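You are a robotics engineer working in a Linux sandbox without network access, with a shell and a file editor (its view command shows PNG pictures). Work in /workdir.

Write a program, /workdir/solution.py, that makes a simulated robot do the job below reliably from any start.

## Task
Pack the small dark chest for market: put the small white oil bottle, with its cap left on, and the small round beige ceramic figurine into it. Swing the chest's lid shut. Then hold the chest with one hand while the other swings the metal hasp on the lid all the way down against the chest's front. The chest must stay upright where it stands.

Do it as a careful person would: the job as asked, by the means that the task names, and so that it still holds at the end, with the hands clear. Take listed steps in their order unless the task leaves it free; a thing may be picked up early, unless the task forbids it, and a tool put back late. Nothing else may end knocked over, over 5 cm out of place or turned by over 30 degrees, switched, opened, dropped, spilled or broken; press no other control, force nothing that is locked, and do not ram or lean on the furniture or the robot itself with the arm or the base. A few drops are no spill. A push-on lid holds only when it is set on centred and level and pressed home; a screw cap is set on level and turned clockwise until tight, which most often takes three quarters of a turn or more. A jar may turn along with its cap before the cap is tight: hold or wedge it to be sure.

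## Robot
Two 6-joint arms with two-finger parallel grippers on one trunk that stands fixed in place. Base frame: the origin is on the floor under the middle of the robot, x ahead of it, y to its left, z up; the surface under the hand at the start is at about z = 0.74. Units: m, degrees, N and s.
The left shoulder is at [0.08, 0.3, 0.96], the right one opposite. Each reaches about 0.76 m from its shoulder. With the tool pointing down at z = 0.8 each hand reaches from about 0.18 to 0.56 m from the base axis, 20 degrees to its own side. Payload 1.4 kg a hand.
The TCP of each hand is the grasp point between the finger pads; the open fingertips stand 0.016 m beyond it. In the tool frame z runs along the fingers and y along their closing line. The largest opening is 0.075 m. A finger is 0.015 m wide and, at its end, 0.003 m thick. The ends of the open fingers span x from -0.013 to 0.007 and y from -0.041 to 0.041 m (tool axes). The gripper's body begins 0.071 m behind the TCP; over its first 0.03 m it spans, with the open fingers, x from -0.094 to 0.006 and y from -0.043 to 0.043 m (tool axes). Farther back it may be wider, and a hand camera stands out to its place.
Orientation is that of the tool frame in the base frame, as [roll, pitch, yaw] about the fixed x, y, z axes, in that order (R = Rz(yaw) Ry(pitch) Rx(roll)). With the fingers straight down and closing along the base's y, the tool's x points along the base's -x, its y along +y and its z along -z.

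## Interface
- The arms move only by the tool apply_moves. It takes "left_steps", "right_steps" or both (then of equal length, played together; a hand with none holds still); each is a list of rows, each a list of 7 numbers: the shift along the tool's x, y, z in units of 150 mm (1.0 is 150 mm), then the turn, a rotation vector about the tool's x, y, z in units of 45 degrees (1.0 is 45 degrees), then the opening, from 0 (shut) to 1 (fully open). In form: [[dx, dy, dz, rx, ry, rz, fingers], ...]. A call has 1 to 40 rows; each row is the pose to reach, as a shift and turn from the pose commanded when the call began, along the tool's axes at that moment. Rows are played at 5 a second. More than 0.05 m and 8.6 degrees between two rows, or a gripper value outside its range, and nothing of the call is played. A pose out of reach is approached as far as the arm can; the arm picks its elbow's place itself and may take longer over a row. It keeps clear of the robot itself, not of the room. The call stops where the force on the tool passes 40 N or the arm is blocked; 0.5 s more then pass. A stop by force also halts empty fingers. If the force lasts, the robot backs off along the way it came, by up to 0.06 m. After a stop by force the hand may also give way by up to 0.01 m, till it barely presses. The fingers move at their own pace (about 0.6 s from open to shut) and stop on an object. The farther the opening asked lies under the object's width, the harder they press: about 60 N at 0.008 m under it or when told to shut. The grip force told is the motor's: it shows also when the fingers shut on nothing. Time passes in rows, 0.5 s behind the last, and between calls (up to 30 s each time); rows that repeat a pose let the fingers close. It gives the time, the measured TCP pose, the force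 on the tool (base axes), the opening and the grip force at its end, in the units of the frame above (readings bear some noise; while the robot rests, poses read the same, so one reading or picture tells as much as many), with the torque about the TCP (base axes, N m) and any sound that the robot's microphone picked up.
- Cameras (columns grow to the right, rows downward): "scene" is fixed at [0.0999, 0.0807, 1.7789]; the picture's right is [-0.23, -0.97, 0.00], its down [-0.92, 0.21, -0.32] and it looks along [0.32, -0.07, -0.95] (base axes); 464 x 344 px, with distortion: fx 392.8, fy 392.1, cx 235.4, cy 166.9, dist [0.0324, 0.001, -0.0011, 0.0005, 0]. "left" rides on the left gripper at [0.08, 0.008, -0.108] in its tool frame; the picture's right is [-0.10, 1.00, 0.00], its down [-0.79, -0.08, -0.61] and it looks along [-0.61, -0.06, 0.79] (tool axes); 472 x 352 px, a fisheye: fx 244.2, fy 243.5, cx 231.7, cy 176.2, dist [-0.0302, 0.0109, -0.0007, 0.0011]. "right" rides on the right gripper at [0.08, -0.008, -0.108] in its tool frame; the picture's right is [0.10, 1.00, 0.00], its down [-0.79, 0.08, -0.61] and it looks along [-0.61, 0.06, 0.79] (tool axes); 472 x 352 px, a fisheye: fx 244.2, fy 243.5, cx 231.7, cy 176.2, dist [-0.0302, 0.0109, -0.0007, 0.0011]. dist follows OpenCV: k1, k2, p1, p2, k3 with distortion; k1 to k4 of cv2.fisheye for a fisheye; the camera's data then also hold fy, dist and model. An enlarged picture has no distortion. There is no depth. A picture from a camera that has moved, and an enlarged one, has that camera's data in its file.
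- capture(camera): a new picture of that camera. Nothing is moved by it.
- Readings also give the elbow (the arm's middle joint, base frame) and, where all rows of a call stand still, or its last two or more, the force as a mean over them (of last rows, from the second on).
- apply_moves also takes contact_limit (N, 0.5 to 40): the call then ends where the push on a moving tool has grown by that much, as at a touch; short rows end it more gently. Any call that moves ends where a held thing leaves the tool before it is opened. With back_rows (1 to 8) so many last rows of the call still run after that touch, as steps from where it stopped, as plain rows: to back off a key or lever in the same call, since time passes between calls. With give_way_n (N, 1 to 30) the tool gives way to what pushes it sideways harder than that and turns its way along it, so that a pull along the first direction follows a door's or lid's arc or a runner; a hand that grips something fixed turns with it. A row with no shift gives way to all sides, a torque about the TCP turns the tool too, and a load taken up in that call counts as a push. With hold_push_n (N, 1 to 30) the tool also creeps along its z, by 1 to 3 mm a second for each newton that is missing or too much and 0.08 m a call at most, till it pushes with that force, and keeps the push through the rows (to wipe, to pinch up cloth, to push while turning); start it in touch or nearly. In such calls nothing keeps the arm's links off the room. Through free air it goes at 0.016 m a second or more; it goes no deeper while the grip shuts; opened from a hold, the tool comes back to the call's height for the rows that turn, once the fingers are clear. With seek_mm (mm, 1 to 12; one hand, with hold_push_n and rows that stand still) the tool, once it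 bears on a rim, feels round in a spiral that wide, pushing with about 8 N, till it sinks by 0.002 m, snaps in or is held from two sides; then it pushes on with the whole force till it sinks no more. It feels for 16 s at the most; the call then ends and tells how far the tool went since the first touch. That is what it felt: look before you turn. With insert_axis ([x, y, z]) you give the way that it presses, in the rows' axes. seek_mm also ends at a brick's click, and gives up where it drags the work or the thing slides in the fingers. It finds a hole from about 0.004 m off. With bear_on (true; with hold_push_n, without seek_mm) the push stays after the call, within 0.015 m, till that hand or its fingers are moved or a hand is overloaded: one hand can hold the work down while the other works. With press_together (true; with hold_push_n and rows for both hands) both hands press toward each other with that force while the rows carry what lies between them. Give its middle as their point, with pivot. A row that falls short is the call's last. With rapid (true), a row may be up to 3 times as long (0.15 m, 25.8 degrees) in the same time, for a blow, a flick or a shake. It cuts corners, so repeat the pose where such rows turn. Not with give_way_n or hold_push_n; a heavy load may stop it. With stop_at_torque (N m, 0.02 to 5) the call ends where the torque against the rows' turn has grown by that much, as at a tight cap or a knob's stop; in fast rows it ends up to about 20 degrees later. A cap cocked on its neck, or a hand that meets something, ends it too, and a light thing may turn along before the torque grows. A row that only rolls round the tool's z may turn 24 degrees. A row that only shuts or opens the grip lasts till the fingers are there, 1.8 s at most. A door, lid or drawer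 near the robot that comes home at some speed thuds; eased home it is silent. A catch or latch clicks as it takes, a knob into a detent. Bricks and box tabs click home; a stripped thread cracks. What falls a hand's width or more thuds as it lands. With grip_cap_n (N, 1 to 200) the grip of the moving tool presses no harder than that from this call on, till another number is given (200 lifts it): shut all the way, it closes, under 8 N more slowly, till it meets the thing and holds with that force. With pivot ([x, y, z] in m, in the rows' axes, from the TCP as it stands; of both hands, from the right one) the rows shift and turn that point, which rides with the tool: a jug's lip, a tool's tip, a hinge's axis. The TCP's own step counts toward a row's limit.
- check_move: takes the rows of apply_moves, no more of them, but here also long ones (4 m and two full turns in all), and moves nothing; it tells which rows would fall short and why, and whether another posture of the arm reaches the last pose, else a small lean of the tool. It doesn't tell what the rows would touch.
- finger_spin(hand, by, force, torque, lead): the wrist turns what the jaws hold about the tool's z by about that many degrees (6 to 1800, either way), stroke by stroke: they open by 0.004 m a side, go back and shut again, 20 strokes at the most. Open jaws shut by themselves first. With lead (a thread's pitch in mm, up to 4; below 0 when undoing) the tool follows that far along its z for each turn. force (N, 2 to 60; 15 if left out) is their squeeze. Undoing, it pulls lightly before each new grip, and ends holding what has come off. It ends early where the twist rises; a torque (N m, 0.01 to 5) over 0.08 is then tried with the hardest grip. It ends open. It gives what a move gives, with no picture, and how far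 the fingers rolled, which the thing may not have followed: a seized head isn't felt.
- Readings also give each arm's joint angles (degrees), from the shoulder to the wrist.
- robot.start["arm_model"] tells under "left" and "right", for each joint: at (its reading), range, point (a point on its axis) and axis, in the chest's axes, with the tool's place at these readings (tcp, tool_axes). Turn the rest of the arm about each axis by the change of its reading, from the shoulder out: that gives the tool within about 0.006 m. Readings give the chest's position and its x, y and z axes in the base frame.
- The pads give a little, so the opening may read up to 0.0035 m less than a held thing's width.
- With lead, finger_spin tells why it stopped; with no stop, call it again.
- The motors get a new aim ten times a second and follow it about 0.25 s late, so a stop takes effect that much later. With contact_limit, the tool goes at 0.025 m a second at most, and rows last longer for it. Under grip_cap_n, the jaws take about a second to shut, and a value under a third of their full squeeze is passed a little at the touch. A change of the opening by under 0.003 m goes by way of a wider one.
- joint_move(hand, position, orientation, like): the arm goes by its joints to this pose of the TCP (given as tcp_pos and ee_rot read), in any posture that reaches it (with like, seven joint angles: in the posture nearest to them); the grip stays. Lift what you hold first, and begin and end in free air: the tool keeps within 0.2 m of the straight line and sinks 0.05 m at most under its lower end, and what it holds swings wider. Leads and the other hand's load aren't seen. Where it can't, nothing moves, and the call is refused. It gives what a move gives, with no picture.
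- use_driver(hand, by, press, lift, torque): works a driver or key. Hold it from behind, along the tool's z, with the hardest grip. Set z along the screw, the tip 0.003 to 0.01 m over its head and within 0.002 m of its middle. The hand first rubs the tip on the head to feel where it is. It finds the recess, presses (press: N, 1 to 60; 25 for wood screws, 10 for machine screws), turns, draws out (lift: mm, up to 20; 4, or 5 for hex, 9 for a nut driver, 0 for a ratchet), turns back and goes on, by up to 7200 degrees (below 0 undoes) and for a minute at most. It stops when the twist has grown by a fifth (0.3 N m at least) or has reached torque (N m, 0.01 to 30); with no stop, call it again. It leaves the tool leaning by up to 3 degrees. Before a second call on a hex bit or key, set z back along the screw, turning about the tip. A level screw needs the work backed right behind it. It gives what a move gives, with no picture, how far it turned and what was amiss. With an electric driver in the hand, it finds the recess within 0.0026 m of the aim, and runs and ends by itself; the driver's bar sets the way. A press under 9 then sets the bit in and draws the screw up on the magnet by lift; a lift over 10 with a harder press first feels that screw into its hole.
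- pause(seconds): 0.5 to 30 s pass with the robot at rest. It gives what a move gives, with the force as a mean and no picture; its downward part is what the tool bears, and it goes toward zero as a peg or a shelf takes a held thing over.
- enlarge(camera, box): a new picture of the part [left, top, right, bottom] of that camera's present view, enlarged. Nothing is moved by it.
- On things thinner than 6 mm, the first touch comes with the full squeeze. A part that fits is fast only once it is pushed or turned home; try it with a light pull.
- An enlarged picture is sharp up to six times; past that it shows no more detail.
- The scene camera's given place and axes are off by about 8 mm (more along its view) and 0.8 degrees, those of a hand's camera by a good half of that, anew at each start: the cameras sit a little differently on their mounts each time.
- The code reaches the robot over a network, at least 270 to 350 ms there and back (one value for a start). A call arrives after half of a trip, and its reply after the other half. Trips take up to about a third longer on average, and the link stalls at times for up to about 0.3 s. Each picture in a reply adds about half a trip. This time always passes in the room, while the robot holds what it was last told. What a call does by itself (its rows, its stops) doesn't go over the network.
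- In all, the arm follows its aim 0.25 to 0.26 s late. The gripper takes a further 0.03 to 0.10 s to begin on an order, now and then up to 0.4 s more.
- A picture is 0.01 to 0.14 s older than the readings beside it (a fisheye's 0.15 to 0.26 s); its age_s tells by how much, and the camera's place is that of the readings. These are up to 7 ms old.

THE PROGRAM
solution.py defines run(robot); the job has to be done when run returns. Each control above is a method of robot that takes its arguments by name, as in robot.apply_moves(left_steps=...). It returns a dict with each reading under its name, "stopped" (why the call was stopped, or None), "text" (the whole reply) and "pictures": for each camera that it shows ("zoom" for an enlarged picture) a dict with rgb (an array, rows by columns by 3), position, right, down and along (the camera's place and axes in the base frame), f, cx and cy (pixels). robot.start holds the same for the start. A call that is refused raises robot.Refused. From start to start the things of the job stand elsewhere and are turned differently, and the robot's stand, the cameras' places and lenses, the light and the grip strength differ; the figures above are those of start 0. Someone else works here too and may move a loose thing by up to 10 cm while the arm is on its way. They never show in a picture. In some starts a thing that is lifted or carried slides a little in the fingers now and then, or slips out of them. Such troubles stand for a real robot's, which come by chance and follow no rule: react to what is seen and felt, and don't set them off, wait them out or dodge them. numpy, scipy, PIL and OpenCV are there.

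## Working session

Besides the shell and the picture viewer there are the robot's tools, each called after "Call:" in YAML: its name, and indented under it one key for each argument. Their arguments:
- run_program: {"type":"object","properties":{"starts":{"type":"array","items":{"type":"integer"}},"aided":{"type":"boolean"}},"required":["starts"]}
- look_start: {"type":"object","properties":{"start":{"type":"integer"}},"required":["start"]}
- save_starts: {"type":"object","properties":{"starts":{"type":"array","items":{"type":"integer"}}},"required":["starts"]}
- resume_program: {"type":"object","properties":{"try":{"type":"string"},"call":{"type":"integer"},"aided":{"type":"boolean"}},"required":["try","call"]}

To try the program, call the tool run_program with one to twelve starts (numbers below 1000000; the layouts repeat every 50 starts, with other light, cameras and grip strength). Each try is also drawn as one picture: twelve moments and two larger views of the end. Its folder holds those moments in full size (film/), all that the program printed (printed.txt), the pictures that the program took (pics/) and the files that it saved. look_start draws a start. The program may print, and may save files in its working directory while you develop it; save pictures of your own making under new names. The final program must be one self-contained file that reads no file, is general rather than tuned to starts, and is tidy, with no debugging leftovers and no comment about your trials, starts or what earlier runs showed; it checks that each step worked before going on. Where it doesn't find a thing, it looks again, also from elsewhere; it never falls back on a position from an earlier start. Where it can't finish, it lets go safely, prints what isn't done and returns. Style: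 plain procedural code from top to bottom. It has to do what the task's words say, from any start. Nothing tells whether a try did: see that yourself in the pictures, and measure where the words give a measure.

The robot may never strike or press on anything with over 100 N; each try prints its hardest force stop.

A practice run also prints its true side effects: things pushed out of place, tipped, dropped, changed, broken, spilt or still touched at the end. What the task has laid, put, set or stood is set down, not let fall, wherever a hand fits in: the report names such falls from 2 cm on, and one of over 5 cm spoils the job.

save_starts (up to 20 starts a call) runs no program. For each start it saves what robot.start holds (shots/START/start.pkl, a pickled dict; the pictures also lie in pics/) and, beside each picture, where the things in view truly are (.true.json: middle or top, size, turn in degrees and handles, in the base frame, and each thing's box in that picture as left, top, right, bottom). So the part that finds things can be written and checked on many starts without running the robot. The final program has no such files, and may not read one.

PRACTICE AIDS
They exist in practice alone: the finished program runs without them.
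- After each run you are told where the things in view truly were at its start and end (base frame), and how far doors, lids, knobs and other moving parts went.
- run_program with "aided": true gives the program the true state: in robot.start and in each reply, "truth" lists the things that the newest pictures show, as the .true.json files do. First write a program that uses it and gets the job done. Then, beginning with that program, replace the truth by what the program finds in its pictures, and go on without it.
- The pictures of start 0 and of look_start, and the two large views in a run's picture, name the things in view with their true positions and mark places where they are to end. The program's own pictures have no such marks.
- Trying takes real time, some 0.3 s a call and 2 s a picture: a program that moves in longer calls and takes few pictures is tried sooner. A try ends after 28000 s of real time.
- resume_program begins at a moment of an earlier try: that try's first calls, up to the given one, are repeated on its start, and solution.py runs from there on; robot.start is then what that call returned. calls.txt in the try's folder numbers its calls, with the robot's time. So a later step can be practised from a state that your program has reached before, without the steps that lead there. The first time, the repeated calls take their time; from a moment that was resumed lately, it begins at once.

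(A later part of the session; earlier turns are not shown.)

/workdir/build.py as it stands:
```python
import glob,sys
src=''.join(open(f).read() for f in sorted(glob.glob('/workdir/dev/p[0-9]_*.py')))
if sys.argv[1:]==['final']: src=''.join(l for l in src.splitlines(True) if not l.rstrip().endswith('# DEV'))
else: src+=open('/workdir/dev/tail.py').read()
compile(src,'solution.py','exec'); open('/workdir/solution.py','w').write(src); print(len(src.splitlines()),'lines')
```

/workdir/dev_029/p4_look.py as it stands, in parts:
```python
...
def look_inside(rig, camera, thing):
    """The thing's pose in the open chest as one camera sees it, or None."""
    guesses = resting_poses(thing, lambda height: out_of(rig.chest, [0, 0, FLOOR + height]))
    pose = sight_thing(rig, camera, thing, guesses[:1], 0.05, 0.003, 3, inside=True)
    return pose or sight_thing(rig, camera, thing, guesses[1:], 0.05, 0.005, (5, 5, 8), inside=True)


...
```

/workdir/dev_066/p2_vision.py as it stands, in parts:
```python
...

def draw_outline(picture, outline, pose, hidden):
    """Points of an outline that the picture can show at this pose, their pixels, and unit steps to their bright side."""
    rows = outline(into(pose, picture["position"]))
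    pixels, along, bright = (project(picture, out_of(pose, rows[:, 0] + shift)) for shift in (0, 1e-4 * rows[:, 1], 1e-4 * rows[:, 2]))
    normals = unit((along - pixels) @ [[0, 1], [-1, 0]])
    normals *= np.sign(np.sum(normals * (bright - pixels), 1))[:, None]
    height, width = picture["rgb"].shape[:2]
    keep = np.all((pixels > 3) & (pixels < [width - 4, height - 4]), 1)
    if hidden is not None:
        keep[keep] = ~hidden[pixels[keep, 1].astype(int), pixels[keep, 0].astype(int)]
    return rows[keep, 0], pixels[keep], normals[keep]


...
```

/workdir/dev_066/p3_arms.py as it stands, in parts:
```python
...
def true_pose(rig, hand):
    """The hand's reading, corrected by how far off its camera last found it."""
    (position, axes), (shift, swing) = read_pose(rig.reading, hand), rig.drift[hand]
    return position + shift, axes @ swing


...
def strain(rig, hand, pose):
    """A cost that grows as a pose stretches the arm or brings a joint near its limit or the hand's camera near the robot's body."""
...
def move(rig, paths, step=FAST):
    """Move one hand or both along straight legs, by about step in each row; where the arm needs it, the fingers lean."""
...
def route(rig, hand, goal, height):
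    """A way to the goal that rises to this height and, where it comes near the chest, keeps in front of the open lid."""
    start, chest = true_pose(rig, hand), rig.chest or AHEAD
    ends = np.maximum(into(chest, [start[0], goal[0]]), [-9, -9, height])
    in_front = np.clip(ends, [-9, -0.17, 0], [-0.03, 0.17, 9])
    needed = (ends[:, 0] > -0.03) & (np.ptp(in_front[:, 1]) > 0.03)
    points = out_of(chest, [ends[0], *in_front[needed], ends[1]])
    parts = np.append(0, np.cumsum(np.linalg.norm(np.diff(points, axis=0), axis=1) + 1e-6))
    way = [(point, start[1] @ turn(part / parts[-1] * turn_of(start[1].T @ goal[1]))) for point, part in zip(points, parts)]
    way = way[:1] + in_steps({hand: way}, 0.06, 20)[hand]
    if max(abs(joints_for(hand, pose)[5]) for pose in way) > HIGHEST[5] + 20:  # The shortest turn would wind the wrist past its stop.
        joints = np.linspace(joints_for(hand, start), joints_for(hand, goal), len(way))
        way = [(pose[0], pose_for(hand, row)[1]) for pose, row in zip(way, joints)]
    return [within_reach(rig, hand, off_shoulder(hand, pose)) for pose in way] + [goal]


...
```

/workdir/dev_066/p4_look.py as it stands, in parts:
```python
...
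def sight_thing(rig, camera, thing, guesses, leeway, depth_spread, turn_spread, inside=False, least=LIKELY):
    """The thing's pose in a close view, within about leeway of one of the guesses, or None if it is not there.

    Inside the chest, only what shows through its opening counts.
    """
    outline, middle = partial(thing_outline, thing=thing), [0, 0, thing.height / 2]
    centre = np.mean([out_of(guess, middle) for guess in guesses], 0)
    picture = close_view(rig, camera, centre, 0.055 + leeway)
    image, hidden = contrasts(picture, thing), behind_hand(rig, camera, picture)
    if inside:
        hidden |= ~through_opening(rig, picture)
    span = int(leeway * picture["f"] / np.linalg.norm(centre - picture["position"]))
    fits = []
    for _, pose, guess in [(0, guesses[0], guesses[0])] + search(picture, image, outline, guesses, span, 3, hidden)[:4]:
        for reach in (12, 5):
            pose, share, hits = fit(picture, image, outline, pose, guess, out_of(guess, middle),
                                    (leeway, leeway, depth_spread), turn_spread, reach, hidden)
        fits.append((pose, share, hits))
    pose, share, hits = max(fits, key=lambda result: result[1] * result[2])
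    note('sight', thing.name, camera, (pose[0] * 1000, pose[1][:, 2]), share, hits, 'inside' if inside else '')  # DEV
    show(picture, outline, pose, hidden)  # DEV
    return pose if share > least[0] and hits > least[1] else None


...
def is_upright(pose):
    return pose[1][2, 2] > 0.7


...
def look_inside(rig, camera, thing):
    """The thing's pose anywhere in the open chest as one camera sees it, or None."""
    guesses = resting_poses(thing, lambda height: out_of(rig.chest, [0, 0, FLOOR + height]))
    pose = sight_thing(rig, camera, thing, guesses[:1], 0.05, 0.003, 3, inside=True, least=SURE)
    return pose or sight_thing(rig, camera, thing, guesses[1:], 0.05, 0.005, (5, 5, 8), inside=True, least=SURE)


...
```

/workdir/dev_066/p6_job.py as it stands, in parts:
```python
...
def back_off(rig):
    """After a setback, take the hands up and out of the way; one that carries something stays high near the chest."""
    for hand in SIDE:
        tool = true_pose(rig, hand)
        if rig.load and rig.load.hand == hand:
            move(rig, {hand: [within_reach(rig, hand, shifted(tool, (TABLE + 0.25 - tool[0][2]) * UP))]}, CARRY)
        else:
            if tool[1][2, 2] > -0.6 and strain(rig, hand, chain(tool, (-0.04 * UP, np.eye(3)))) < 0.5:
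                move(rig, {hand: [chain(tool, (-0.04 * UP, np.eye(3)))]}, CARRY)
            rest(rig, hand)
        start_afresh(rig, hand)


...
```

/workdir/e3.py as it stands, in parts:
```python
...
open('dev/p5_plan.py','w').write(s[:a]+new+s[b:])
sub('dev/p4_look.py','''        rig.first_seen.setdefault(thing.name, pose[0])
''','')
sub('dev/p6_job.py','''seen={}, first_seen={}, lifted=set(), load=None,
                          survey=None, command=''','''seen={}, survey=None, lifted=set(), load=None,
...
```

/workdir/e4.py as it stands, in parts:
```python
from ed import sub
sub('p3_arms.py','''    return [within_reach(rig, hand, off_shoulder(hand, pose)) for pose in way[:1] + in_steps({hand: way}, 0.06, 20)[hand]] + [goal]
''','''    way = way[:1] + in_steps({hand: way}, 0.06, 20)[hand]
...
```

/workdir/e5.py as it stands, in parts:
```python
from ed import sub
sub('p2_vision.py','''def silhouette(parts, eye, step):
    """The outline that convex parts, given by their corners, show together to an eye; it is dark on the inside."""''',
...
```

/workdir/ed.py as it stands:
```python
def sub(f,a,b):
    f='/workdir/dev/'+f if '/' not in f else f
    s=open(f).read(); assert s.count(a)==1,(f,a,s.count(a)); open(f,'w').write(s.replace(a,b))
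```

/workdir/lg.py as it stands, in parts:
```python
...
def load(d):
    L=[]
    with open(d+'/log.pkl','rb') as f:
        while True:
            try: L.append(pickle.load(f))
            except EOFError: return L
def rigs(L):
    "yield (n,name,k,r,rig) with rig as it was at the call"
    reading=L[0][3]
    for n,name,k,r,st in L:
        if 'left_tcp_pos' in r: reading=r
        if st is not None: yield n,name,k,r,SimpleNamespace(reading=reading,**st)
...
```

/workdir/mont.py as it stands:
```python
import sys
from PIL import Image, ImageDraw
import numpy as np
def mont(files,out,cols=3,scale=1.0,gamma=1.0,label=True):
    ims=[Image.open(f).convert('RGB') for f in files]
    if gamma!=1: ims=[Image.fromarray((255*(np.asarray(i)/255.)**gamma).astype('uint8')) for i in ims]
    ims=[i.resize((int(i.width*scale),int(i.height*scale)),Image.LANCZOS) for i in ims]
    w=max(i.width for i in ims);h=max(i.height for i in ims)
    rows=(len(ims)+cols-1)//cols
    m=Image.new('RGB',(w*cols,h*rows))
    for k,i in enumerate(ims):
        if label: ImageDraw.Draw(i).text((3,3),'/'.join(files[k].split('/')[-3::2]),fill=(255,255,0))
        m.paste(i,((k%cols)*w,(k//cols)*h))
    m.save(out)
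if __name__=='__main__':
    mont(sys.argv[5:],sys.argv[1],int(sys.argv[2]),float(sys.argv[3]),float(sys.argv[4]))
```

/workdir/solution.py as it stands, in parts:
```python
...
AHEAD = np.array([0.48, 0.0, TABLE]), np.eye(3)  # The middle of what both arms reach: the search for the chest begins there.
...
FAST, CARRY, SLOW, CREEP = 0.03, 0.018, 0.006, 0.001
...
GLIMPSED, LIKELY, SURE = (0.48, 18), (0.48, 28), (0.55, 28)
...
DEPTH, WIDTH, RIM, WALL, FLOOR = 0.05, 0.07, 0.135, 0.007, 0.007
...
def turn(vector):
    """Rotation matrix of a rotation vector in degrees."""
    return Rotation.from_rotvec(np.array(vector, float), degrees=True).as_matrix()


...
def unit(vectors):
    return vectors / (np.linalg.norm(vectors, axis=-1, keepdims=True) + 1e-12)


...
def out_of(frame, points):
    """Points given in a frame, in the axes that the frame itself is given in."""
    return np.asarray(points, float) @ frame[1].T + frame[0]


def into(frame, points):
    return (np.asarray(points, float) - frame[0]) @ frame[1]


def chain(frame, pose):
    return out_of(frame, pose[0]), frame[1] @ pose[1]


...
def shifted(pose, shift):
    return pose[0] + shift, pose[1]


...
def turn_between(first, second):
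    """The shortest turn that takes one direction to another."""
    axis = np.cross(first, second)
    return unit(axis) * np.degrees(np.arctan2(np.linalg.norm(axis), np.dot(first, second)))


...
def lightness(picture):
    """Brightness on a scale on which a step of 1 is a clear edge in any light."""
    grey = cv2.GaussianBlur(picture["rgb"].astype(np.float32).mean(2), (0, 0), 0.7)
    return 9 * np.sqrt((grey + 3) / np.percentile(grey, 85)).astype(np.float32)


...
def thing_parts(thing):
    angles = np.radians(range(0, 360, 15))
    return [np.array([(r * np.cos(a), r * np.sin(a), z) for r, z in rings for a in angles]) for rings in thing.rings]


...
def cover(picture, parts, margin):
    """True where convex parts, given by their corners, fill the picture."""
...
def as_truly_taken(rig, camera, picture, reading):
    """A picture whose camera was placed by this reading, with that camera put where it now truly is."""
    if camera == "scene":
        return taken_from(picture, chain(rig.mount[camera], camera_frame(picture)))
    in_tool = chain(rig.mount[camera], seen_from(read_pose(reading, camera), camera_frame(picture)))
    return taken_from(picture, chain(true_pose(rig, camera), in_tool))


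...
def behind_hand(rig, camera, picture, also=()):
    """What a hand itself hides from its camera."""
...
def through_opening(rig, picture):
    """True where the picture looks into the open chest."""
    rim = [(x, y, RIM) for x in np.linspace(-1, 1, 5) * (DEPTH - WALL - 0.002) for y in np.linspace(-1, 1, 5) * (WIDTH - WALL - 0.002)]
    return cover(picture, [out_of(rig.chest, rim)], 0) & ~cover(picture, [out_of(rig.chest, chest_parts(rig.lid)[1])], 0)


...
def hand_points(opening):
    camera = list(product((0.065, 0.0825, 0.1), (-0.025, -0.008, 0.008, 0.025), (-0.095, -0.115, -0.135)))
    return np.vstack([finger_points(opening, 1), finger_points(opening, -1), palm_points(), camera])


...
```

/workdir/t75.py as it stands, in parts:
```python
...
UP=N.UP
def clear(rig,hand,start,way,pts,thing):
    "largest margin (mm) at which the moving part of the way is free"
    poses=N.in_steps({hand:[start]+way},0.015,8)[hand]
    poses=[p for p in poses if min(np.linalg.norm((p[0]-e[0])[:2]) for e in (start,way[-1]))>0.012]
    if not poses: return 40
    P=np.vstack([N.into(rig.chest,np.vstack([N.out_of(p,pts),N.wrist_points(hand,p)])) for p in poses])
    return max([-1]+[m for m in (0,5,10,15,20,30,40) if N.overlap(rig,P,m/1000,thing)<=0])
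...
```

```bash
cd /workdir && python3 - <<'EOF'
from ed import sub
import inspect
print(inspect.getsource(sub))
EOF
cat > t76.py <<'EOF'
import sys,glob,pickle,re,numpy as np
import solution as N
from lg import load,rigs
from types import SimpleNamespace
from multiprocessing import Pool
def one(d):
    rows={}
    for l in open(d+'/notes.txt'):
        m=re.match(r'(\d+) t\d+ sight (bottle|figurine) (\w+) \(\[(.*?)\] \[(.*?)\]\) (\S+) (\S+) inside',l)
        if m and float(m[6])>0.4 and float(m[7])>17: rows[int(m[1])]=m
    out=[]
    if not rows: return out
    for n,name,k,r,rig in rigs(load(d)):
        if n in rows and name=='enlarge':
            m=rows[n]; thing=N.BOTTLE if m[2]=='bottle' else N.FIGURINE
            pose=np.array(m[4].split(),float)/1000,N.turn(N.turn_between(N.UP,N.unit(np.array(m[5].split(),float))))
            pic=N.as_truly_taken(rig,m[3],r['pictures']['zoom'],rig.reading)
            hid=N.behind_hand(rig,m[3],pic)|~N.through_opening(rig,pic)
            im=N.lightness(pic); sh=N.cover(pic,[N.out_of(pose,p) for p in N.thing_parts(thing)],0)
            out.append((d[5:],n,m[2],m[3],'up' if pose[1][2,2]>.7 else 'LYING',m[6],m[7],round(float(np.median(im[sh&~hid])-np.median(im[~sh&~hid])),2),round(float(np.percentile(im[sh&~hid],80)-np.percentile(im[~sh&~hid],80)),2)))
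    return out
if __name__=='__main__':
    ds=[f[:-8] for f in sorted(glob.glob('runs/05[5-7]*/log.pkl')+glob.glob('runs/06*/log.pkl'))]
    R=sum(Pool().map(one,ds,1),[])
    R.sort(key=lambda r:r[-2]); print(len(R))
    for r in R[:22]+[r for r in R[22:] if r[4]!='up']: print(*r)
EOF
time python3 t76.py
```

```text
def sub(f,a,b):
    f='/workdir/dev/'+f if '/' not in f else f
    s=open(f).read(); assert s.count(a)==1,(f,a,s.count(a)); open(f,'w').write(s.replace(a,b))

106
066_start552 187 bottle scene LYING 0.43 47.2 -1.44 -2.57
066_start552 41 bottle scene LYING 0.432 44.5 -1.4 -2.6
066_start552 69 bottle left LYING 0.416 30.8 -1.12 -1.61
066_start552 248 bottle right LYING 0.419 29.3 -0.55 -1.34
066_start552 102 bottle right LYING 0.417 30 -0.54 -1.32
066_start552 101 bottle right up 0.402 33 -0.53 -1.26
066_start552 57 bottle right LYING 0.545 59.9 0.23 -1.16
056_start470 46 bottle scene up 0.82 54.9 0.4 0.25
066_start552 130 bottle right LYING 0.543 59.2 0.45 -0.84
057_start527 46 bottle scene up 0.78 60 0.48 1.27
066_start552 276 bottle right LYING 0.556 61.1 0.49 -0.82
066_start552 203 bottle right LYING 0.47 49.8 0.51 -0.74
056_start483 48 bottle scene up 0.658 52.6 0.75 0.93
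056_start437 47 bottle scene up 0.663 50.4 0.91 1.54
057_start532 51 bottle scene up 0.532 44.1 0.99 0.99
057_start531 46 bottle scene up 0.62 46.5 1.02 0.46
055_start413 53 bottle scene up 0.623 51.1 1.04 1.26
055_start409 46 bottle scene up 0.623 47.3 1.05 0.17
064_start505 107 bottle scene up 0.549 39.5 1.07 0.53
064_start517 99 bottle scene up 0.788 60.7 1.07 1.0
055_start429 41 bottle scene up 0.627 50.2 1.08 1.01
057_start505 46 bottle scene up 0.59 42.5 1.11 0.5
065_start555 66 bottle scene LYING 0.584 61.9 2.63 3.71
065_start555 158 figurine right LYING 0.543 49.4 2.72 2.6
065_start555 147 figurine scene LYING 0.523 37.1 3.11 2.67
064_start91 91 figurine left LYING 0.774 20.1 3.73 4.19
real	0m11.035s
user	0m2.427s
sys	0m4.543s
```

```bash
cd /workdir && python3 - <<'EOF'
from ed import sub
sub('p2_vision.py','''def draw_outline(picture''','''def stands_out(picture, parts, hidden):
    """Whether convex parts, as far as they show, are clearly lighter than the rest of what shows."""
    image, covered = lightness(picture)[~hidden], cover(picture, parts, 0)[~hidden]
    return 0 < covered.mean() < 1 and np.median(image[covered]) > np.median(image[~covered]) + 1.3


def draw_outline(picture''')
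sub('p4_look.py','''    Inside the chest, only what shows through its opening counts.
''','''    Inside the chest, only what shows through its opening counts, and a lying thing must be lighter than a shadow on the floor.
''')
sub('p4_look.py','''    return pose if share > least[0] and hits > least[1] else None
''','''    if inside and not is_upright(pose) and not stands_out(picture, [out_of(pose, part) for part in thing_parts(thing)], hidden):
        return None
    return pose if share > least[0] and hits > least[1] else None
''')
sub('p4_look.py','''0.05, 0.005, (5, 5, 8), inside=True, least=SURE)''','''0.05, 0.005, (5, 5, 8), inside=True)''')
sub('p3_arms.py','''    """A way to the goal that rises to this height and, where it comes near the chest, keeps in front of the open lid."""
    start, chest = true_pose(rig, hand), rig.chest or AHEAD
    ends = np.maximum(into(chest, [start[0], goal[0]]), [-9, -9, height])
    in_front = np.clip(ends, [-9, -0.17, 0], [-0.03, 0.17, 9])
    needed = (ends[:, 0] > -0.03) & (np.ptp(in_front[:, 1]) > 0.03)
    points = out_of(chest, [ends[0], *in_front[needed], ends[1]])
''','''    """A way to the goal that rises to this height and, where it comes near the chest, keeps beside or in front of the open lid."""
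    start, chest = true_pose(rig, hand), rig.chest or AHEAD
    legs = [[np.maximum(into(chest, pose[0]), [-9, -9, height])] for pose in (start, goal)]
    for leg in legs:
        x, y, z = leg[0]
        if rig.lid and x > DEPTH and abs(y) < 0.15:
            leg.append([x, np.copysign(0.17, y), z])
    in_front = np.clip([leg[-1] for leg in legs], [-9, -0.17, 0], [-0.03, 0.17, 9])
    for leg, point in zip(legs, in_front):
        if leg[0][0] > point[0] and np.ptp(in_front[:, 1]) > 0.03:
            leg.append(point)
    points = out_of(chest, legs[0] + legs[1][::-1])
''')
sub('p6_job.py','''            if tool[1][2, 2] > -0.6 and strain(rig, hand, chain(tool, (-0.04 * UP, np.eye(3)))) < 0.5:
                move(rig, {hand: [chain(tool, (-0.04 * UP, np.eye(3)))]}, CARRY)
''','''            drawn_back = shifted(tool, -0.04 * tool[1][:, 2])
            if tool[1][2, 2] > -0.6 and strain(rig, hand, drawn_back) < 0.5:
                with suppress(Setback):
                    move(rig, {hand: [drawn_back]}, CARRY)
''')
EOF
python3 build.py
cat > t77.py <<'EOF'
import solution as N, numpy as np, glob
from lg import load,rigs
from t75 import clear
for n,name,k,r,rig in rigs(load('runs/066_start552')):
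    if n==359: R=rig
    if n==360: goal=N.true_pose(rig,'left')
w=N.route(R,'left',goal,0.2)
print([tuple((N.into(R.chest,p[0])*1000).round()) for p in w]); R.seen={}
print(clear(R,'left',N.true_pose(R,'left'),w,N.hand_points(0.075),None))
# where do hands stand, in ordinary runs, that would now take the side way?
X=[]
for d in sorted(glob.glob('runs/05[5-7]*/log.pkl')):
    for n,name,k,r,rig in rigs(load(d[:-8])):
        if name=='apply_moves' and rig.chest and rig.lid:
            for h in N.SIDE:
                p=N.into(rig.chest,N.true_pose(rig,h)[0])
                if h+'_steps' in k and p[0]>0.04 and abs(p[1])<0.15 and rig.opening[h]+ (rig.load is not None)>0: print(d[5:-8],n,(p*1000).round())
EOF
python3 t77.py 2>&1 | sed 's/np.float64//g' | head -30
```

```text
1581 lines
[((-196.0), (568.0), (220.0)), ((-156.0), (528.0), (218.0)), ((-116.0), (488.0), (216.0)), ((-77.0), (448.0), (214.0)), ((-37.0), (409.0), (212.0)), ((3.0), (369.0), (210.0)), ((43.0), (329.0), (208.0)), ((82.0), (289.0), (206.0)), ((122.0), (250.0), (204.0)), ((162.0), (210.0), (202.0)), ((202.0), (170.0), (200.0)), ((202.0), (137.0), (200.0)), ((202.0), (104.0), (200.0)), ((202.0), (104.0), (132.0))]
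20
057_start505 61 [ 53. 140. 161.]
057_start505 64 [ 55. 143.  93.]
057_start505 66 [ 55. 143.  59.]
057_start505 68 [ 56. 143.  60.]
057_start505 69 [ 56. 142.  60.]
057_start505 70 [ 55. 142.  63.]
057_start505 72 [ 49. 144.  81.]
057_start506 18 [  42. -130.  182.]
057_start506 21 [  42. -131.  116.]
057_start506 23 [  41. -136.   82.]
057_start506 25 [  41. -138.   78.]
057_start536 49 [110. 147. 161.]
057_start536 52 [107. 147.  93.]
057_start536 54 [109. 149.  61.]
```

```bash
cd /workdir && python3 build.py final && awk 'length>140' solution.py; grep -n -E "DEV|note\(|show\(|halt\(|pickle|open\(" solution.py; python3 -m pyflakes solution.py 2>&1 | head; python3 - <<'EOF'
import re,ast
s=open('solution.py').read(); t=ast.parse(s)
names=[n.name for n in t.body if isinstance(n,ast.FunctionDef)]+[x.id for n in t.body if isinstance(n,ast.Assign) for tt in n.targets for x in ast.walk(tt) if isinstance(x,ast.Name)]
print('unused',[n for n in names if len(re.findall(r'\b'+n+r'\b',s))<2])
EOF
ls runs | sed 's/.*start//' | sort -n | uniq | tail -8; cp -r dev dev_067; cp solution.py final_067.py
```

```text
1484 lines
python3.13: No module named pyflakes
unused []
552
555
561
575
1025
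1475
2025
3325
```

Call:
run_program:
  starts: [600,601,602,603,604,606,607,608,609,610,641,645]

```text
start 600: the program ran to its end; ended at 271 s after 129 calls; force stops 0; side effects: none; picture: runs/067_start600/film.png
truly, at the start (base frame, m): cream hen figurine middle [0.372, 0.266, 0.777], turned -150.0 degrees; small dark chest middle [0.425, 0.097, 0.807], turned -97.0 degrees; small oil bottle middle [0.432, -0.106, 0.781], turned -90.0 degrees; chest lid middle [0.509, 0.087, 0.922], turned to 100.0 degrees (shut 0.0, open 100.0); chest hasp middle [0.53, 0.084, 1.0], turned to 120.0 degrees (shut 0.0, open 120.0); lid middle [0.432, -0.106, 0.818], turned -90.0 degrees; wire bow middle [0.648, 0.3, 0.75], turned -90.0 degrees; marker pen middle [0.63, -0.206, 0.749], turned -82.0 degrees; front end fondant slice middle [0.41, 0.735, 0.784], turned -90.0 degrees; second fondant slice middle [0.45, 0.735, 0.784], turned -90.0 degrees
truly, at the end (base frame, m): small dark chest middle [0.424, 0.097, 0.807], turned -97.0 degrees; chest lid middle [0.43, 0.096, 0.896], turned to -0.0 degrees (shut 0.0, open 100.0); chest hasp middle [0.375, 0.102, 0.854], turned to -0.0 degrees (shut 0.0, open 120.0); front end fondant slice middle [0.41, 0.735, 0.784], turned -90.0 degrees; second fondant slice middle [0.45, 0.735, 0.784], turned -90.0 degrees; third fondant slice middle [0.49, 0.735, 0.784], turned -90.0 degrees; kitchen scale middle [0.44, -0.735, 0.749], turned -90.0 degrees; green plastic board middle [0.49, 0.735, 0.746], turned -90.0 degrees; rear end fondant slice middle [0.53, 0.735, 0.784], turned -90.0 degrees
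truly, parts that move: chest lid turns from 0 (shut) to 100 (open) degrees: 100 at the start, -0 to 100 on the way, -0 at the end; chest hasp turns from 0 (shut) to 120 (open) degrees: 120 at the start, -0 to 120 on the way, -0 at the end; kitchen scale tare button slides from 0 (shut) to 2 (open) mm: -0 at the start, -0 to -0 on the way, -0 at the end; opened carton front flap turns from 0 (shut) to 150 (open) degrees: -0 at the start, -0 to -0 on the way, -0 at the end; opened carton left flap turns from 0 (shut) to 150 (open) degrees: -0 at the start, -0 to -0 on the way, -0 at the end
Done.

start 601: the program ran to its end; ended at 279 s after 132 calls; force stops 0; side effects: none; picture: runs/067_start601/film.png
truly, at the start (base frame, m): cream hen figurine middle [0.496, 0.332, 0.777], turned -31.0 degrees; small dark chest middle [0.423, 0.13, 0.807], turned -92.0 degrees; small oil bottle middle [0.482, -0.052, 0.781], turned -90.0 degrees; chest lid middle [0.507, 0.127, 0.922], turned to 100.0 degrees (shut 0.0, open 100.0); chest hasp middle [0.529, 0.127, 1.0], turned to 120.0 degrees (shut 0.0, open 120.0); front end fondant slice middle [0.46, 0.735, 0.784], turned -90.0 degrees; lid middle [0.482, -0.052, 0.818], turned -90.0 degrees; second fondant slice middle [0.5, 0.735, 0.784], turned -90.0 degrees; third fondant slice middle [0.54, 0.735, 0.784], turned -90.0 degrees; green plastic board middle [0.54, 0.735, 0.746], turned -90.0 degrees; marker pen middle [0.68, -0.152, 0.749], turned -82.0 degrees
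truly, at the end (base frame, m): small dark chest middle [0.42, 0.13, 0.807], turned -91.0 degrees; chest lid middle [0.426, 0.13, 0.896], turned to -0.0 degrees (shut 0.0, open 100.0); chest hasp middle [0.37, 0.131, 0.854], turned to -0.0 degrees (shut 0.0, open 120.0); kitchen scale middle [0.49, -0.735, 0.749], turned -90.0 degrees; green plastic board middle [0.54, 0.735, 0.746], turned -90.0 degrees
truly, parts that move: chest lid turns from 0 (shut) to 100 (open) degrees: 100 at the start, -0 to 100 on the way, -0 at the end; chest hasp turns from 0 (shut) to 120 (open) degrees: 120 at the start, -0 to 120 on the way, -0 at the end; kitchen scale tare button slides from 0 (shut) to 2 (open) mm: -0 at the start, -0 to -0 on the way, -0 at the end; taped carton front flap turns from 0 (shut) to 150 (open) degrees: -0 at the start, -0 to -0 on the way, -0 at the end
Done.

start 602: the program ran to its end; ended at 452 s after 219 calls; force stops 0; side effects: none; picture: runs/067_start602/film.png
truly, at the start (base frame, m): cream hen figurine middle [0.466, 0.138, 0.777], turned 156.0 degrees; small dark chest middle [0.405, -0.05, 0.807], turned -90.0 degrees; small oil bottle middle [0.371, -0.22, 0.781], turned -90.0 degrees; chest lid middle [0.489, -0.05, 0.922], turned to 100.0 degrees (shut 0.0, open 100.0); chest hasp middle [0.511, -0.05, 1.0], turned to 120.0 degrees (shut 0.0, open 120.0); lid middle [0.371, -0.22, 0.818], turned -90.0 degrees; marker pen middle [0.569, -0.32, 0.749], turned -82.0 degrees; wire bow middle [0.648, 0.25, 0.75], turned -90.0 degrees; front end fondant slice middle [0.41, 0.685, 0.784], turned -90.0 degrees; second fondant slice middle [0.45, 0.685, 0.784], turned -90.0 degrees; third fondant slice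 middle [0.49, 0.685, 0.784], turned -90.0 degrees; rear end fondant slice middle [0.53, 0.685, 0.784], turned -90.0 degrees; green plastic board middle [0.49, 0.685, 0.746], turned -90.0 degrees
truly, at the end (base frame, m): small dark chest middle [0.404, -0.05, 0.807], turned -90.0 degrees; chest lid middle [0.41, -0.05, 0.896], turned to -0.0 degrees (shut 0.0, open 100.0); chest hasp middle [0.354, -0.049, 0.854], turned to -0.0 degrees (shut 0.0, open 120.0); green plastic board middle [0.49, 0.685, 0.746], turned -90.0 degrees; kitchen scale middle [0.44, -0.785, 0.749], turned -90.0 degrees; marker pen middle [0.569, -0.32, 0.749], turned -82.0 degrees
truly, parts that move: chest lid turns from 0 (shut) to 100 (open) degrees: 100 at the start, -0 to 100 on the way, -0 at the end; chest hasp turns from 0 (shut) to 120 (open) degrees: 120 at the start, -0 to 120 on the way, -0 at the end; kitchen scale tare button slides from 0 (shut) to 2 (open) mm: -0 at the start, -0 to -0 on the way, -0 at the end; opened carton front flap turns from 0 (shut) to 150 (open) degrees: -0 at the start, -0 to -0 on the way, -0 at the end; opened carton left flap turns from 0 (shut) to 150 (open) degrees: -0 at the start, -0 to -0 on the way, -0 at the end
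packing the figurine: a move ended early: stopped in row 9 (left hand): the held thing left the tool; the commanded pose is now the measured one
Done.

start 603: the program ran to its end; ended at 343 s after 163 calls; force stops 0; side effects: none; picture: runs/067_start603/film.png
truly, at the start (base frame, m): cream hen figurine middle [0.383, 0.208, 0.777], turned 141.0 degrees; small dark chest middle [0.415, 0.007, 0.807], turned -97.0 degrees; small oil bottle middle [0.362, -0.12, 0.781], turned -90.0 degrees; chest lid middle [0.499, -0.004, 0.922], turned to 100.0 degrees (shut 0.0, open 100.0); chest hasp middle [0.52, -0.006, 1.0], turned to 120.0 degrees (shut 0.0, open 120.0); lid middle [0.362, -0.12, 0.818], turned -90.0 degrees; marker pen middle [0.56, -0.22, 0.749], turned -82.0 degrees; wire bow middle [0.648, 0.35, 0.75], turned -90.0 degrees; kitchen scale middle [0.44, -0.685, 0.749], turned -90.0 degrees; top wax paper sheet middle [0.714, -0.543, 0.741]; middle wax paper sheet middle [0.713, -0.545, 0.741]; bottom wax paper sheet middle [0.712, -0.547, 0.74]
truly, at the end (base frame, m): small dark chest middle [0.415, 0.008, 0.807], turned -97.0 degrees; chest lid middle [0.421, 0.007, 0.896], turned to -0.0 degrees (shut 0.0, open 100.0); chest hasp middle [0.366, 0.014, 0.854], turned to -0.0 degrees (shut 0.0, open 120.0); kitchen scale tare button middle [0.364, -0.74, 0.759], slid to -0.0 (shut 0.0, open 0.002); kitchen scale middle [0.44, -0.685, 0.749], turned -90.0 degrees
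truly, parts that move: chest lid turns from 0 (shut) to 100 (open) degrees: 100 at the start, -0 to 100 on the way, -0 at the end; chest hasp turns from 0 (shut) to 120 (open) degrees: 120 at the start, -0 to 120 on the way, -0 at the end; opened carton front flap turns from 0 (shut) to 150 (open) degrees: -0 at the start, -0 to -0 on the way, -0 at the end; opened carton left flap turns from 0 (shut) to 150 (open) degrees: -0 at the start, -0 to -0 on the way, -0 at the end; kitchen scale tare button slides from 0 (shut) to 2 (open) mm: -0 at the start, -0 to -0 on the way, -0 at the end
Done.

start 604: the program ran to its end; ended at 284 s after 135 calls; force stops 0; side effects: none; picture: runs/067_start604/film.png
truly, at the start (base frame, m): cream hen figurine middle [0.338, 0.207, 0.777], turned 35.0 degrees; small dark chest middle [0.427, -0.032, 0.807], turned -96.0 degrees; small oil bottle middle [0.382, -0.203, 0.781], turned -90.0 degrees; chest lid middle [0.511, -0.041, 0.922], turned to 100.0 degrees (shut 0.0, open 100.0); chest hasp middle [0.532, -0.043, 1.0], turned to 120.0 degrees (shut 0.0, open 120.0); lid middle [0.382, -0.203, 0.818], turned -90.0 degrees; wire bow middle [0.598, 0.3, 0.75], turned -90.0 degrees; marker pen middle [0.58, -0.303, 0.749], turned -82.0 degrees; top wax paper sheet middle [0.664, -0.593, 0.741]; middle wax paper sheet middle [0.663, -0.595, 0.741]; bottom wax paper sheet middle [0.662, -0.597, 0.74]; second fondant slice middle [0.4, 0.735, 0.784], turned -90.0 degrees; front end fondant slice middle [0.36, 0.735, 0.784], turned -90.0 degrees; third fondant slice middle [0.44, 0.735, 0.784], turned -90.0 degrees
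truly, at the end (base frame, m): small dark chest middle [0.424, -0.033, 0.807], turned -95.0 degrees; chest lid middle [0.43, -0.033, 0.896], turned to -0.0 degrees (shut 0.0, open 100.0); chest hasp middle [0.375, -0.028, 0.854], turned to -0.0 degrees (shut 0.0, open 120.0); kitchen scale middle [0.39, -0.735, 0.749], turned -90.0 degrees; green plastic board middle [0.44, 0.735, 0.746], turned -90.0 degrees; wire bow middle [0.598, 0.3, 0.75], turned -90.0 degrees
truly, parts that move: chest lid turns from 0 (shut) to 100 (open) degrees: 100 at the start, -0 to 100 on the way, -0 at the end; chest hasp turns from 0 (shut) to 120 (open) degrees: 120 at the start, -0 to 120 on the way, -0 at the end; kitchen scale tare button slides from 0 (shut) to 2 (open) mm: -0 at the start, -0 to -0 on the way, -0 at the end; opened carton front flap turns from 0 (shut) to 150 (open) degrees: -0 at the start, -0 to -0 on the way, -0 at the end; opened carton left flap turns from 0 (shut) to 150 (open) degrees: -0 at the start, -0 to -0 on the way, -0 at the end; opened carton right flap turns from 0 (shut) to 150 (open) degrees: -0 at the start, -0 to -0 on the way, -0 at the end
Done.

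start 606: the program ran to its end; ended at 300 s after 137 calls; force stops 0; side effects: none; picture: runs/067_start606/film.png
truly, at the start (base frame, m): cream hen figurine middle [0.628, 0.117, 0.777], turned -89.0 degrees; small dark chest middle [0.431, 0.038, 0.807], turned -132.0 degrees; small oil bottle middle [0.384, -0.086, 0.781], turned -135.0 degrees; chest lid middle [0.493, -0.019, 0.922], turned to 100.0 degrees (shut 0.0, open 100.0); chest hasp middle [0.509, -0.034, 1.0], turned to 120.0 degrees (shut 0.0, open 120.0); marker pen middle [0.453, -0.296, 0.749], turned -127.0 degrees; lid middle [0.384, -0.086, 0.818], turned -135.0 degrees; opened carton front flap middle [0.569, -0.545, 0.985], turned to -0.0 degrees (shut 0.0, open 150.0); opened carton left flap middle [0.636, -0.521, 0.989], turned to -0.0 degrees (shut 0.0, open 150.0); opened fondant carton middle [0.643, -0.612, 0.863], turned -132.0 degrees; top wax paper sheet middle [0.227, -0.641, 0.741]
truly, at the end (base frame, m): small dark chest middle [0.433, 0.038, 0.807], turned -133.0 degrees; chest lid middle [0.437, 0.034, 0.896], turned to -0.0 degrees (shut 0.0, open 100.0); chest hasp middle [0.397, 0.072, 0.854], turned to -0.0 degrees (shut 0.0, open 120.0); top wax paper sheet middle [0.227, -0.641, 0.741]; middle wax paper sheet middle [0.225, -0.642, 0.741]; bottom wax paper sheet middle [0.223, -0.643, 0.74]; yellow-ended wooden block middle [0.21, -0.807, 0.797], turned -180.0 degrees; opened carton front flap middle [0.569, -0.545, 0.985], turned to -0.0 degrees (shut 0.0, open 150.0); kitchen scale middle [-0.067, -0.548, 0.749], turned -135.0 degrees; plain wooden block middle [0.202, -0.82, 0.759], turned 178.0 degrees; marker pen middle [0.453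, -0.296, 0.749], turned -127.0 degrees; opened carton right flap middle [0.6, -0.66, 0.989], turned to -0.0 degrees (shut 0.0, open 150.0); opened carton left flap middle [0.636, -0.521, 0.989], turned to -0.0 degrees (shut 0.0, open 150.0)
truly, parts that move: chest lid turns from 0 (shut) to 100 (open) degrees: 100 at the start, -0 to 100 on the way, -0 at the end; chest hasp turns from 0 (shut) to 120 (open) degrees: 120 at the start, -0 to 120 on the way, -0 at the end; opened carton front flap turns from 0 (shut) to 150 (open) degrees: -0 at the start, -0 to -0 on the way, -0 at the end; opened carton left flap turns from 0 (shut) to 150 (open) degrees: -0 at the start, -0 to -0 on the way, -0 at the end; opened carton right flap turns from 0 (shut) to 150 (open) degrees: -0 at the start, -0 to -0 on the way, -0 at the end
Done.

start 607: the program ran to its end; ended at 284 s after 135 calls; force stops 0; side effects: none; picture: runs/067_start607/film.png
truly, at the start (base frame, m): cream hen figurine middle [0.448, 0.166, 0.777], turned -45.0 degrees; small dark chest middle [0.442, -0.05, 0.807], turned -90.0 degrees; small oil bottle middle [0.408, -0.22, 0.781], turned -90.0 degrees; chest lid middle [0.526, -0.05, 0.922], turned to 100.0 degrees (shut 0.0, open 100.0); chest hasp middle [0.548, -0.05, 1.0], turned to 120.0 degrees (shut 0.0, open 120.0); lid middle [0.408, -0.22, 0.818], turned -90.0 degrees; marker pen middle [0.606, -0.32, 0.749], turned -82.0 degrees; wire bow middle [0.698, 0.25, 0.75], turned -90.0 degrees; front end fondant slice middle [0.46, 0.685, 0.784], turned -90.0 degrees; second fondant slice middle [0.5, 0.685, 0.784], turned -90.0 degrees; third fondant slice middle [0.54, 0.685, 0.784], turned -90.0 degrees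; green plastic board middle [0.54, 0.685, 0.746], turned -90.0 degrees; rear end fondant slice middle [0.58, 0.685, 0.784], turned -90.0 degrees
truly, at the end (base frame, m): small dark chest middle [0.441, -0.051, 0.807], turned -91.0 degrees; chest lid middle [0.447, -0.051, 0.896], turned to -0.0 degrees (shut 0.0, open 100.0); chest hasp middle [0.392, -0.05, 0.854], turned to -0.0 degrees (shut 0.0, open 120.0); green plastic board middle [0.54, 0.685, 0.746], turned -90.0 degrees
truly, parts that move: chest lid turns from 0 (shut) to 100 (open) degrees: 100 at the start, -0 to 100 on the way, -0 at the end; chest hasp turns from 0 (shut) to 120 (open) degrees: 120 at the start, -0 to 120 on the way, -0 at the end; opened carton front flap turns from 0 (shut) to 150 (open) degrees: -0 at the start, -0 to -0 on the way, -0 at the end; opened carton left flap turns from 0 (shut) to 150 (open) degrees: -0 at the start, -0 to -0 on the way, -0 at the end; kitchen scale tare button slides from 0 (shut) to 2 (open) mm: -0 at the start, -0 to -0 on the way, -0 at the end
Done.

start 608: the program ran to its end; ended at 322 s after 149 calls; force stops 0; side effects: none; picture: runs/067_start608/film.png
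truly, at the start (base frame, m): cream hen figurine middle [0.372, 0.395, 0.777], turned -140.0 degrees; small dark chest middle [0.404, 0.137, 0.807], turned -97.0 degrees; small oil bottle middle [0.382, -0.019, 0.781], turned -90.0 degrees; chest lid middle [0.488, 0.127, 0.922], turned to 100.0 degrees (shut 0.0, open 100.0); chest hasp middle [0.509, 0.124, 1.0], turned to 120.0 degrees (shut 0.0, open 120.0); wire bow middle [0.598, 0.35, 0.75], turned -90.0 degrees; lid middle [0.382, -0.019, 0.818], turned -90.0 degrees; marker pen middle [0.58, -0.119, 0.749], turned -82.0 degrees; top wax paper sheet middle [0.664, -0.543, 0.741]; middle wax paper sheet middle [0.663, -0.545, 0.741]; bottom wax paper sheet middle [0.662, -0.547, 0.74]; kitchen scale middle [0.39, -0.685, 0.749], turned -90.0 degrees
truly, at the end (base frame, m): small dark chest middle [0.402, 0.137, 0.807], turned -97.0 degrees; chest lid middle [0.408, 0.136, 0.896], turned to -0.0 degrees (shut 0.0, open 100.0); chest hasp middle [0.353, 0.143, 0.854], turned to -0.0 degrees (shut 0.0, open 120.0); kitchen scale middle [0.39, -0.685, 0.749], turned -90.0 degrees; wire bow middle [0.598, 0.35, 0.75], turned -90.0 degrees
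truly, parts that move: chest lid turns from 0 (shut) to 100 (open) degrees: 100 at the start, -0 to 100 on the way, -0 at the end; chest hasp turns from 0 (shut) to 120 (open) degrees: 120 at the start, -0 to 120 on the way, -0 at the end; kitchen scale tare button slides from 0 (shut) to 2 (open) mm: -0 at the start, -0 to -0 on the way, -0 at the end; opened carton left flap turns from 0 (shut) to 150 (open) degrees: -0 at the start, -0 to -0 on the way, -0 at the end; opened carton front flap turns from 0 (shut) to 150 (open) degrees: -0 at the start, -0 to -0 on the way, -0 at the end
Done.

start 609: the program ran to its end; ended at 272 s after 129 calls; force stops 0; side effects: none; picture: runs/067_start609/film.png
truly, at the start (base frame, m): cream hen figurine middle [0.456, 0.239, 0.777], turned -89.0 degrees; small dark chest middle [0.473, 0.006, 0.807], turned -101.0 degrees; small oil bottle middle [0.463, -0.12, 0.781], turned -90.0 degrees; chest lid middle [0.556, -0.01, 0.922], turned to 100.0 degrees (shut 0.0, open 100.0); chest hasp middle [0.577, -0.015, 1.0], turned to 120.0 degrees (shut 0.0, open 120.0); lid middle [0.463, -0.12, 0.818], turned -90.0 degrees; wire bow middle [0.598, 0.35, 0.75], turned -90.0 degrees; marker pen middle [0.661, -0.22, 0.749], turned -82.0 degrees; top wax paper sheet middle [0.664, -0.543, 0.741]; middle wax paper sheet middle [0.663, -0.545, 0.741]; bottom wax paper sheet middle [0.662, -0.547, 0.74]; kitchen scale middle [0.39, -0.685, 0.749], turned -90.0 degrees
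truly, at the end (base frame, m): small dark chest middle [0.473, 0.006, 0.807], turned -101.0 degrees; chest lid middle [0.479, 0.005, 0.896], turned to -0.0 degrees (shut 0.0, open 100.0); chest hasp middle [0.424, 0.016, 0.854], turned to -0.0 degrees (shut 0.0, open 120.0); kitchen scale tare button middle [0.314, -0.74, 0.759], slid to -0.0 (shut 0.0, open 0.002); kitchen scale middle [0.39, -0.685, 0.749], turned -90.0 degrees; wire bow middle [0.598, 0.35, 0.75], turned -90.0 degrees
truly, parts that move: chest lid turns from 0 (shut) to 100 (open) degrees: 100 at the start, -0 to 100 on the way, -0 at the end; chest hasp turns from 0 (shut) to 120 (open) degrees: 120 at the start, -0 to 120 on the way, -0 at the end; opened carton front flap turns from 0 (shut) to 150 (open) degrees: -0 at the start, -0 to -0 on the way, -0 at the end; opened carton left flap turns from 0 (shut) to 150 (open) degrees: -0 at the start, -0 to -0 on the way, -0 at the end; kitchen scale tare button slides from 0 (shut) to 2 (open) mm: -0 at the start, -0 to -0 on the way, -0 at the end; opened carton right flap turns from 0 (shut) to 150 (open) degrees: -0 at the start, -0 to -0 on the way, -0 at the end; opened carton torn flap turns from 0 (shut) to 150 (open) degrees: -0 at the start, -0 to -0 on the way, -0 at the end
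Done.

start 610: the program ran to its end; ended at 276 s after 128 calls; force stops 0; side effects: none; picture: runs/067_start610/film.png
truly, at the start (base frame, m): cream hen figurine middle [0.394, 0.194, 0.777], turned -7.0 degrees; small dark chest middle [0.505, 0.045, 0.807], turned -78.0 degrees; small oil bottle middle [0.482, -0.083, 0.781], turned -90.0 degrees; chest lid middle [0.588, 0.062, 0.922], turned to 100.0 degrees (shut 0.0, open 100.0); chest hasp middle [0.609, 0.066, 1.0], turned to 120.0 degrees (shut 0.0, open 120.0); lid middle [0.482, -0.083, 0.818], turned -90.0 degrees; wire bow middle [0.698, 0.25, 0.75], turned -90.0 degrees; marker pen middle [0.68, -0.183, 0.749], turned -82.0 degrees; front end fondant slice middle [0.46, 0.685, 0.784], turned -90.0 degrees; second fondant slice middle [0.5, 0.685, 0.784], turned -90.0 degrees; third fondant slice middle [0.54, 0.685, 0.784], turned -90.0 degrees; green plastic board middle [0.54, 0.685, 0.746], turned -90.0 degrees; rear end fondant slice middle [0.58, 0.685, 0.784], turned -90.0 degrees
truly, at the end (base frame, m): small dark chest middle [0.504, 0.045, 0.807], turned -78.0 degrees; chest lid middle [0.51, 0.046, 0.896], turned to -0.0 degrees (shut 0.0, open 100.0); chest hasp middle [0.456, 0.035, 0.854], turned to -0.0 degrees (shut 0.0, open 120.0); front end fondant slice middle [0.46, 0.685, 0.784], turned -90.0 degrees; second fondant slice middle [0.5, 0.685, 0.784], turned -90.0 degrees; third fondant slice middle [0.54, 0.685, 0.784], turned -90.0 degrees; kitchen scale middle [0.49, -0.785, 0.749], turned -90.0 degrees; green plastic board middle [0.54, 0.685, 0.746], turned -90.0 degrees
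truly, parts that move: chest lid turns from 0 (shut) to 100 (open) degrees: 100 at the start, -0 to 100 on the way, -0 at the end; chest hasp turns from 0 (shut) to 120 (open) degrees: 120 at the start, -0 to 120 on the way, -0 at the end; taped carton front flap turns from 0 (shut) to 150 (open) degrees: -0 at the start, -0 to -0 on the way, -0 at the end
Done.

start 641: the program ran to its end; ended at 285 s after 132 calls; force stops 0; side effects: none; picture: runs/067_start641/film.png
truly, at the start (base frame, m): cream hen figurine middle [0.428, 0.227, 0.777], turned 67.0 degrees; small dark chest middle [0.39, 0.071, 0.807], turned -90.0 degrees; small oil bottle middle [0.432, -0.053, 0.781], turned -90.0 degrees; chest lid middle [0.474, 0.071, 0.922], turned to 100.0 degrees (shut 0.0, open 100.0); chest hasp middle [0.496, 0.071, 1.0], turned to 120.0 degrees (shut 0.0, open 120.0); wire bow middle [0.648, 0.3, 0.75], turned -90.0 degrees; lid middle [0.432, -0.053, 0.818], turned -90.0 degrees; marker pen middle [0.63, -0.153, 0.749], turned -82.0 degrees; front end fondant slice middle [0.41, 0.735, 0.784], turned -90.0 degrees; second fondant slice middle [0.45, 0.735, 0.784], turned -90.0 degrees
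truly, at the end (base frame, m): small dark chest middle [0.388, 0.071, 0.807], turned -90.0 degrees; chest lid middle [0.394, 0.071, 0.896], turned to -0.0 degrees (shut 0.0, open 100.0); chest hasp middle [0.339, 0.071, 0.854], turned to -0.0 degrees (shut 0.0, open 120.0); kitchen scale middle [0.44, -0.735, 0.749], turned -90.0 degrees; green plastic board middle [0.49, 0.735, 0.746], turned -90.0 degrees
truly, parts that move: chest lid turns from 0 (shut) to 100 (open) degrees: 100 at the start, -0 to 100 on the way, -0 at the end; chest hasp turns from 0 (shut) to 120 (open) degrees: 120 at the start, -0 to 120 on the way, -0 at the end; taped carton front flap turns from 0 (shut) to 150 (open) degrees: -0 at the start, -0 to -0 on the way, -0 at the end
Done.

start 645: the program ran to its end; ended at 279 s after 131 calls; force stops 0; side effects: none; picture: runs/067_start645/film.png
truly, at the start (base frame, m): cream hen figurine middle [0.432, 0.197, 0.777], turned 127.0 degrees; small dark chest middle [0.416, 0.075, 0.807], turned -90.0 degrees; small oil bottle middle [0.382, -0.095, 0.781], turned -90.0 degrees; chest lid middle [0.5, 0.075, 0.922], turned to 100.0 degrees (shut 0.0, open 100.0); chest hasp middle [0.522, 0.075, 1.0], turned to 120.0 degrees (shut 0.0, open 120.0); wire bow middle [0.598, 0.3, 0.75], turned -90.0 degrees; lid middle [0.382, -0.095, 0.818], turned -90.0 degrees; marker pen middle [0.58, -0.195, 0.749], turned -82.0 degrees; top wax paper sheet middle [0.664, -0.593, 0.741]; middle wax paper sheet middle [0.663, -0.595, 0.741]; bottom wax paper sheet middle [0.662, -0.597, 0.74]; second fondant slice middle [0.4, 0.735, 0.784], turned -90.0 degrees; front end fondant slice middle [0.36, 0.735, 0.784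], turned -90.0 degrees; third fondant slice middle [0.44, 0.735, 0.784], turned -90.0 degrees
truly, at the end (base frame, m): small dark chest middle [0.415, 0.075, 0.807], turned -90.0 degrees; chest lid middle [0.421, 0.075, 0.896], turned to -0.0 degrees (shut 0.0, open 100.0); chest hasp middle [0.366, 0.075, 0.854], turned to -0.0 degrees (shut 0.0, open 120.0); kitchen scale middle [0.39, -0.735, 0.749], turned -90.0 degrees; kitchen scale tare button middle [0.314, -0.79, 0.759], slid to -0.0 (shut 0.0, open 0.002); green plastic board middle [0.44, 0.735, 0.746], turned -90.0 degrees; wire bow middle [0.598, 0.3, 0.75], turned -90.0 degrees
truly, parts that move: chest lid turns from 0 (shut) to 100 (open) degrees: 100 at the start, -0 to 100 on the way, -0 at the end; chest hasp turns from 0 (shut) to 120 (open) degrees: 120 at the start, -0 to 120 on the way, -0 at the end; kitchen scale tare button slides from 0 (shut) to 2 (open) mm: -0 at the start, -0 to -0 on the way, -0 at the end; taped carton front flap turns from 0 (shut) to 150 (open) degrees: -0 at the start, -0 to -0 on the way, -0 at the end; taped carton right flap turns from 0 (shut) to 150 (open) degrees: -0 at the start, -0 to -0 on the way, -0 at the end
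Done.
```

```bash
cd /workdir; cat chk.py; python3 chk.py 'runs/067*' 6
```

```text
import sys,glob,json,re
import numpy as np
from mont import mont
files=[]
for d in sorted(glob.glob(sys.argv[1])):
    p=sorted(glob.glob(d+'/pics/*.png'))
    names=[x.split('_')[-1][:-4] for x in p]
    # the close view just before the last look at the open chest
    idx=[i for i in range(len(p)-4) if names[i:i+2]==['zoom']*2 and set(names[i+2:i+5])=={'left','right'}]
    files+=[p[idx[-2]] if len(idx)>1 else p[-3],p[-2]]
mont(files,'/tmp/a.png',int(sys.argv[2]) if sys.argv[2:] else 6,0.45,0.6)
```

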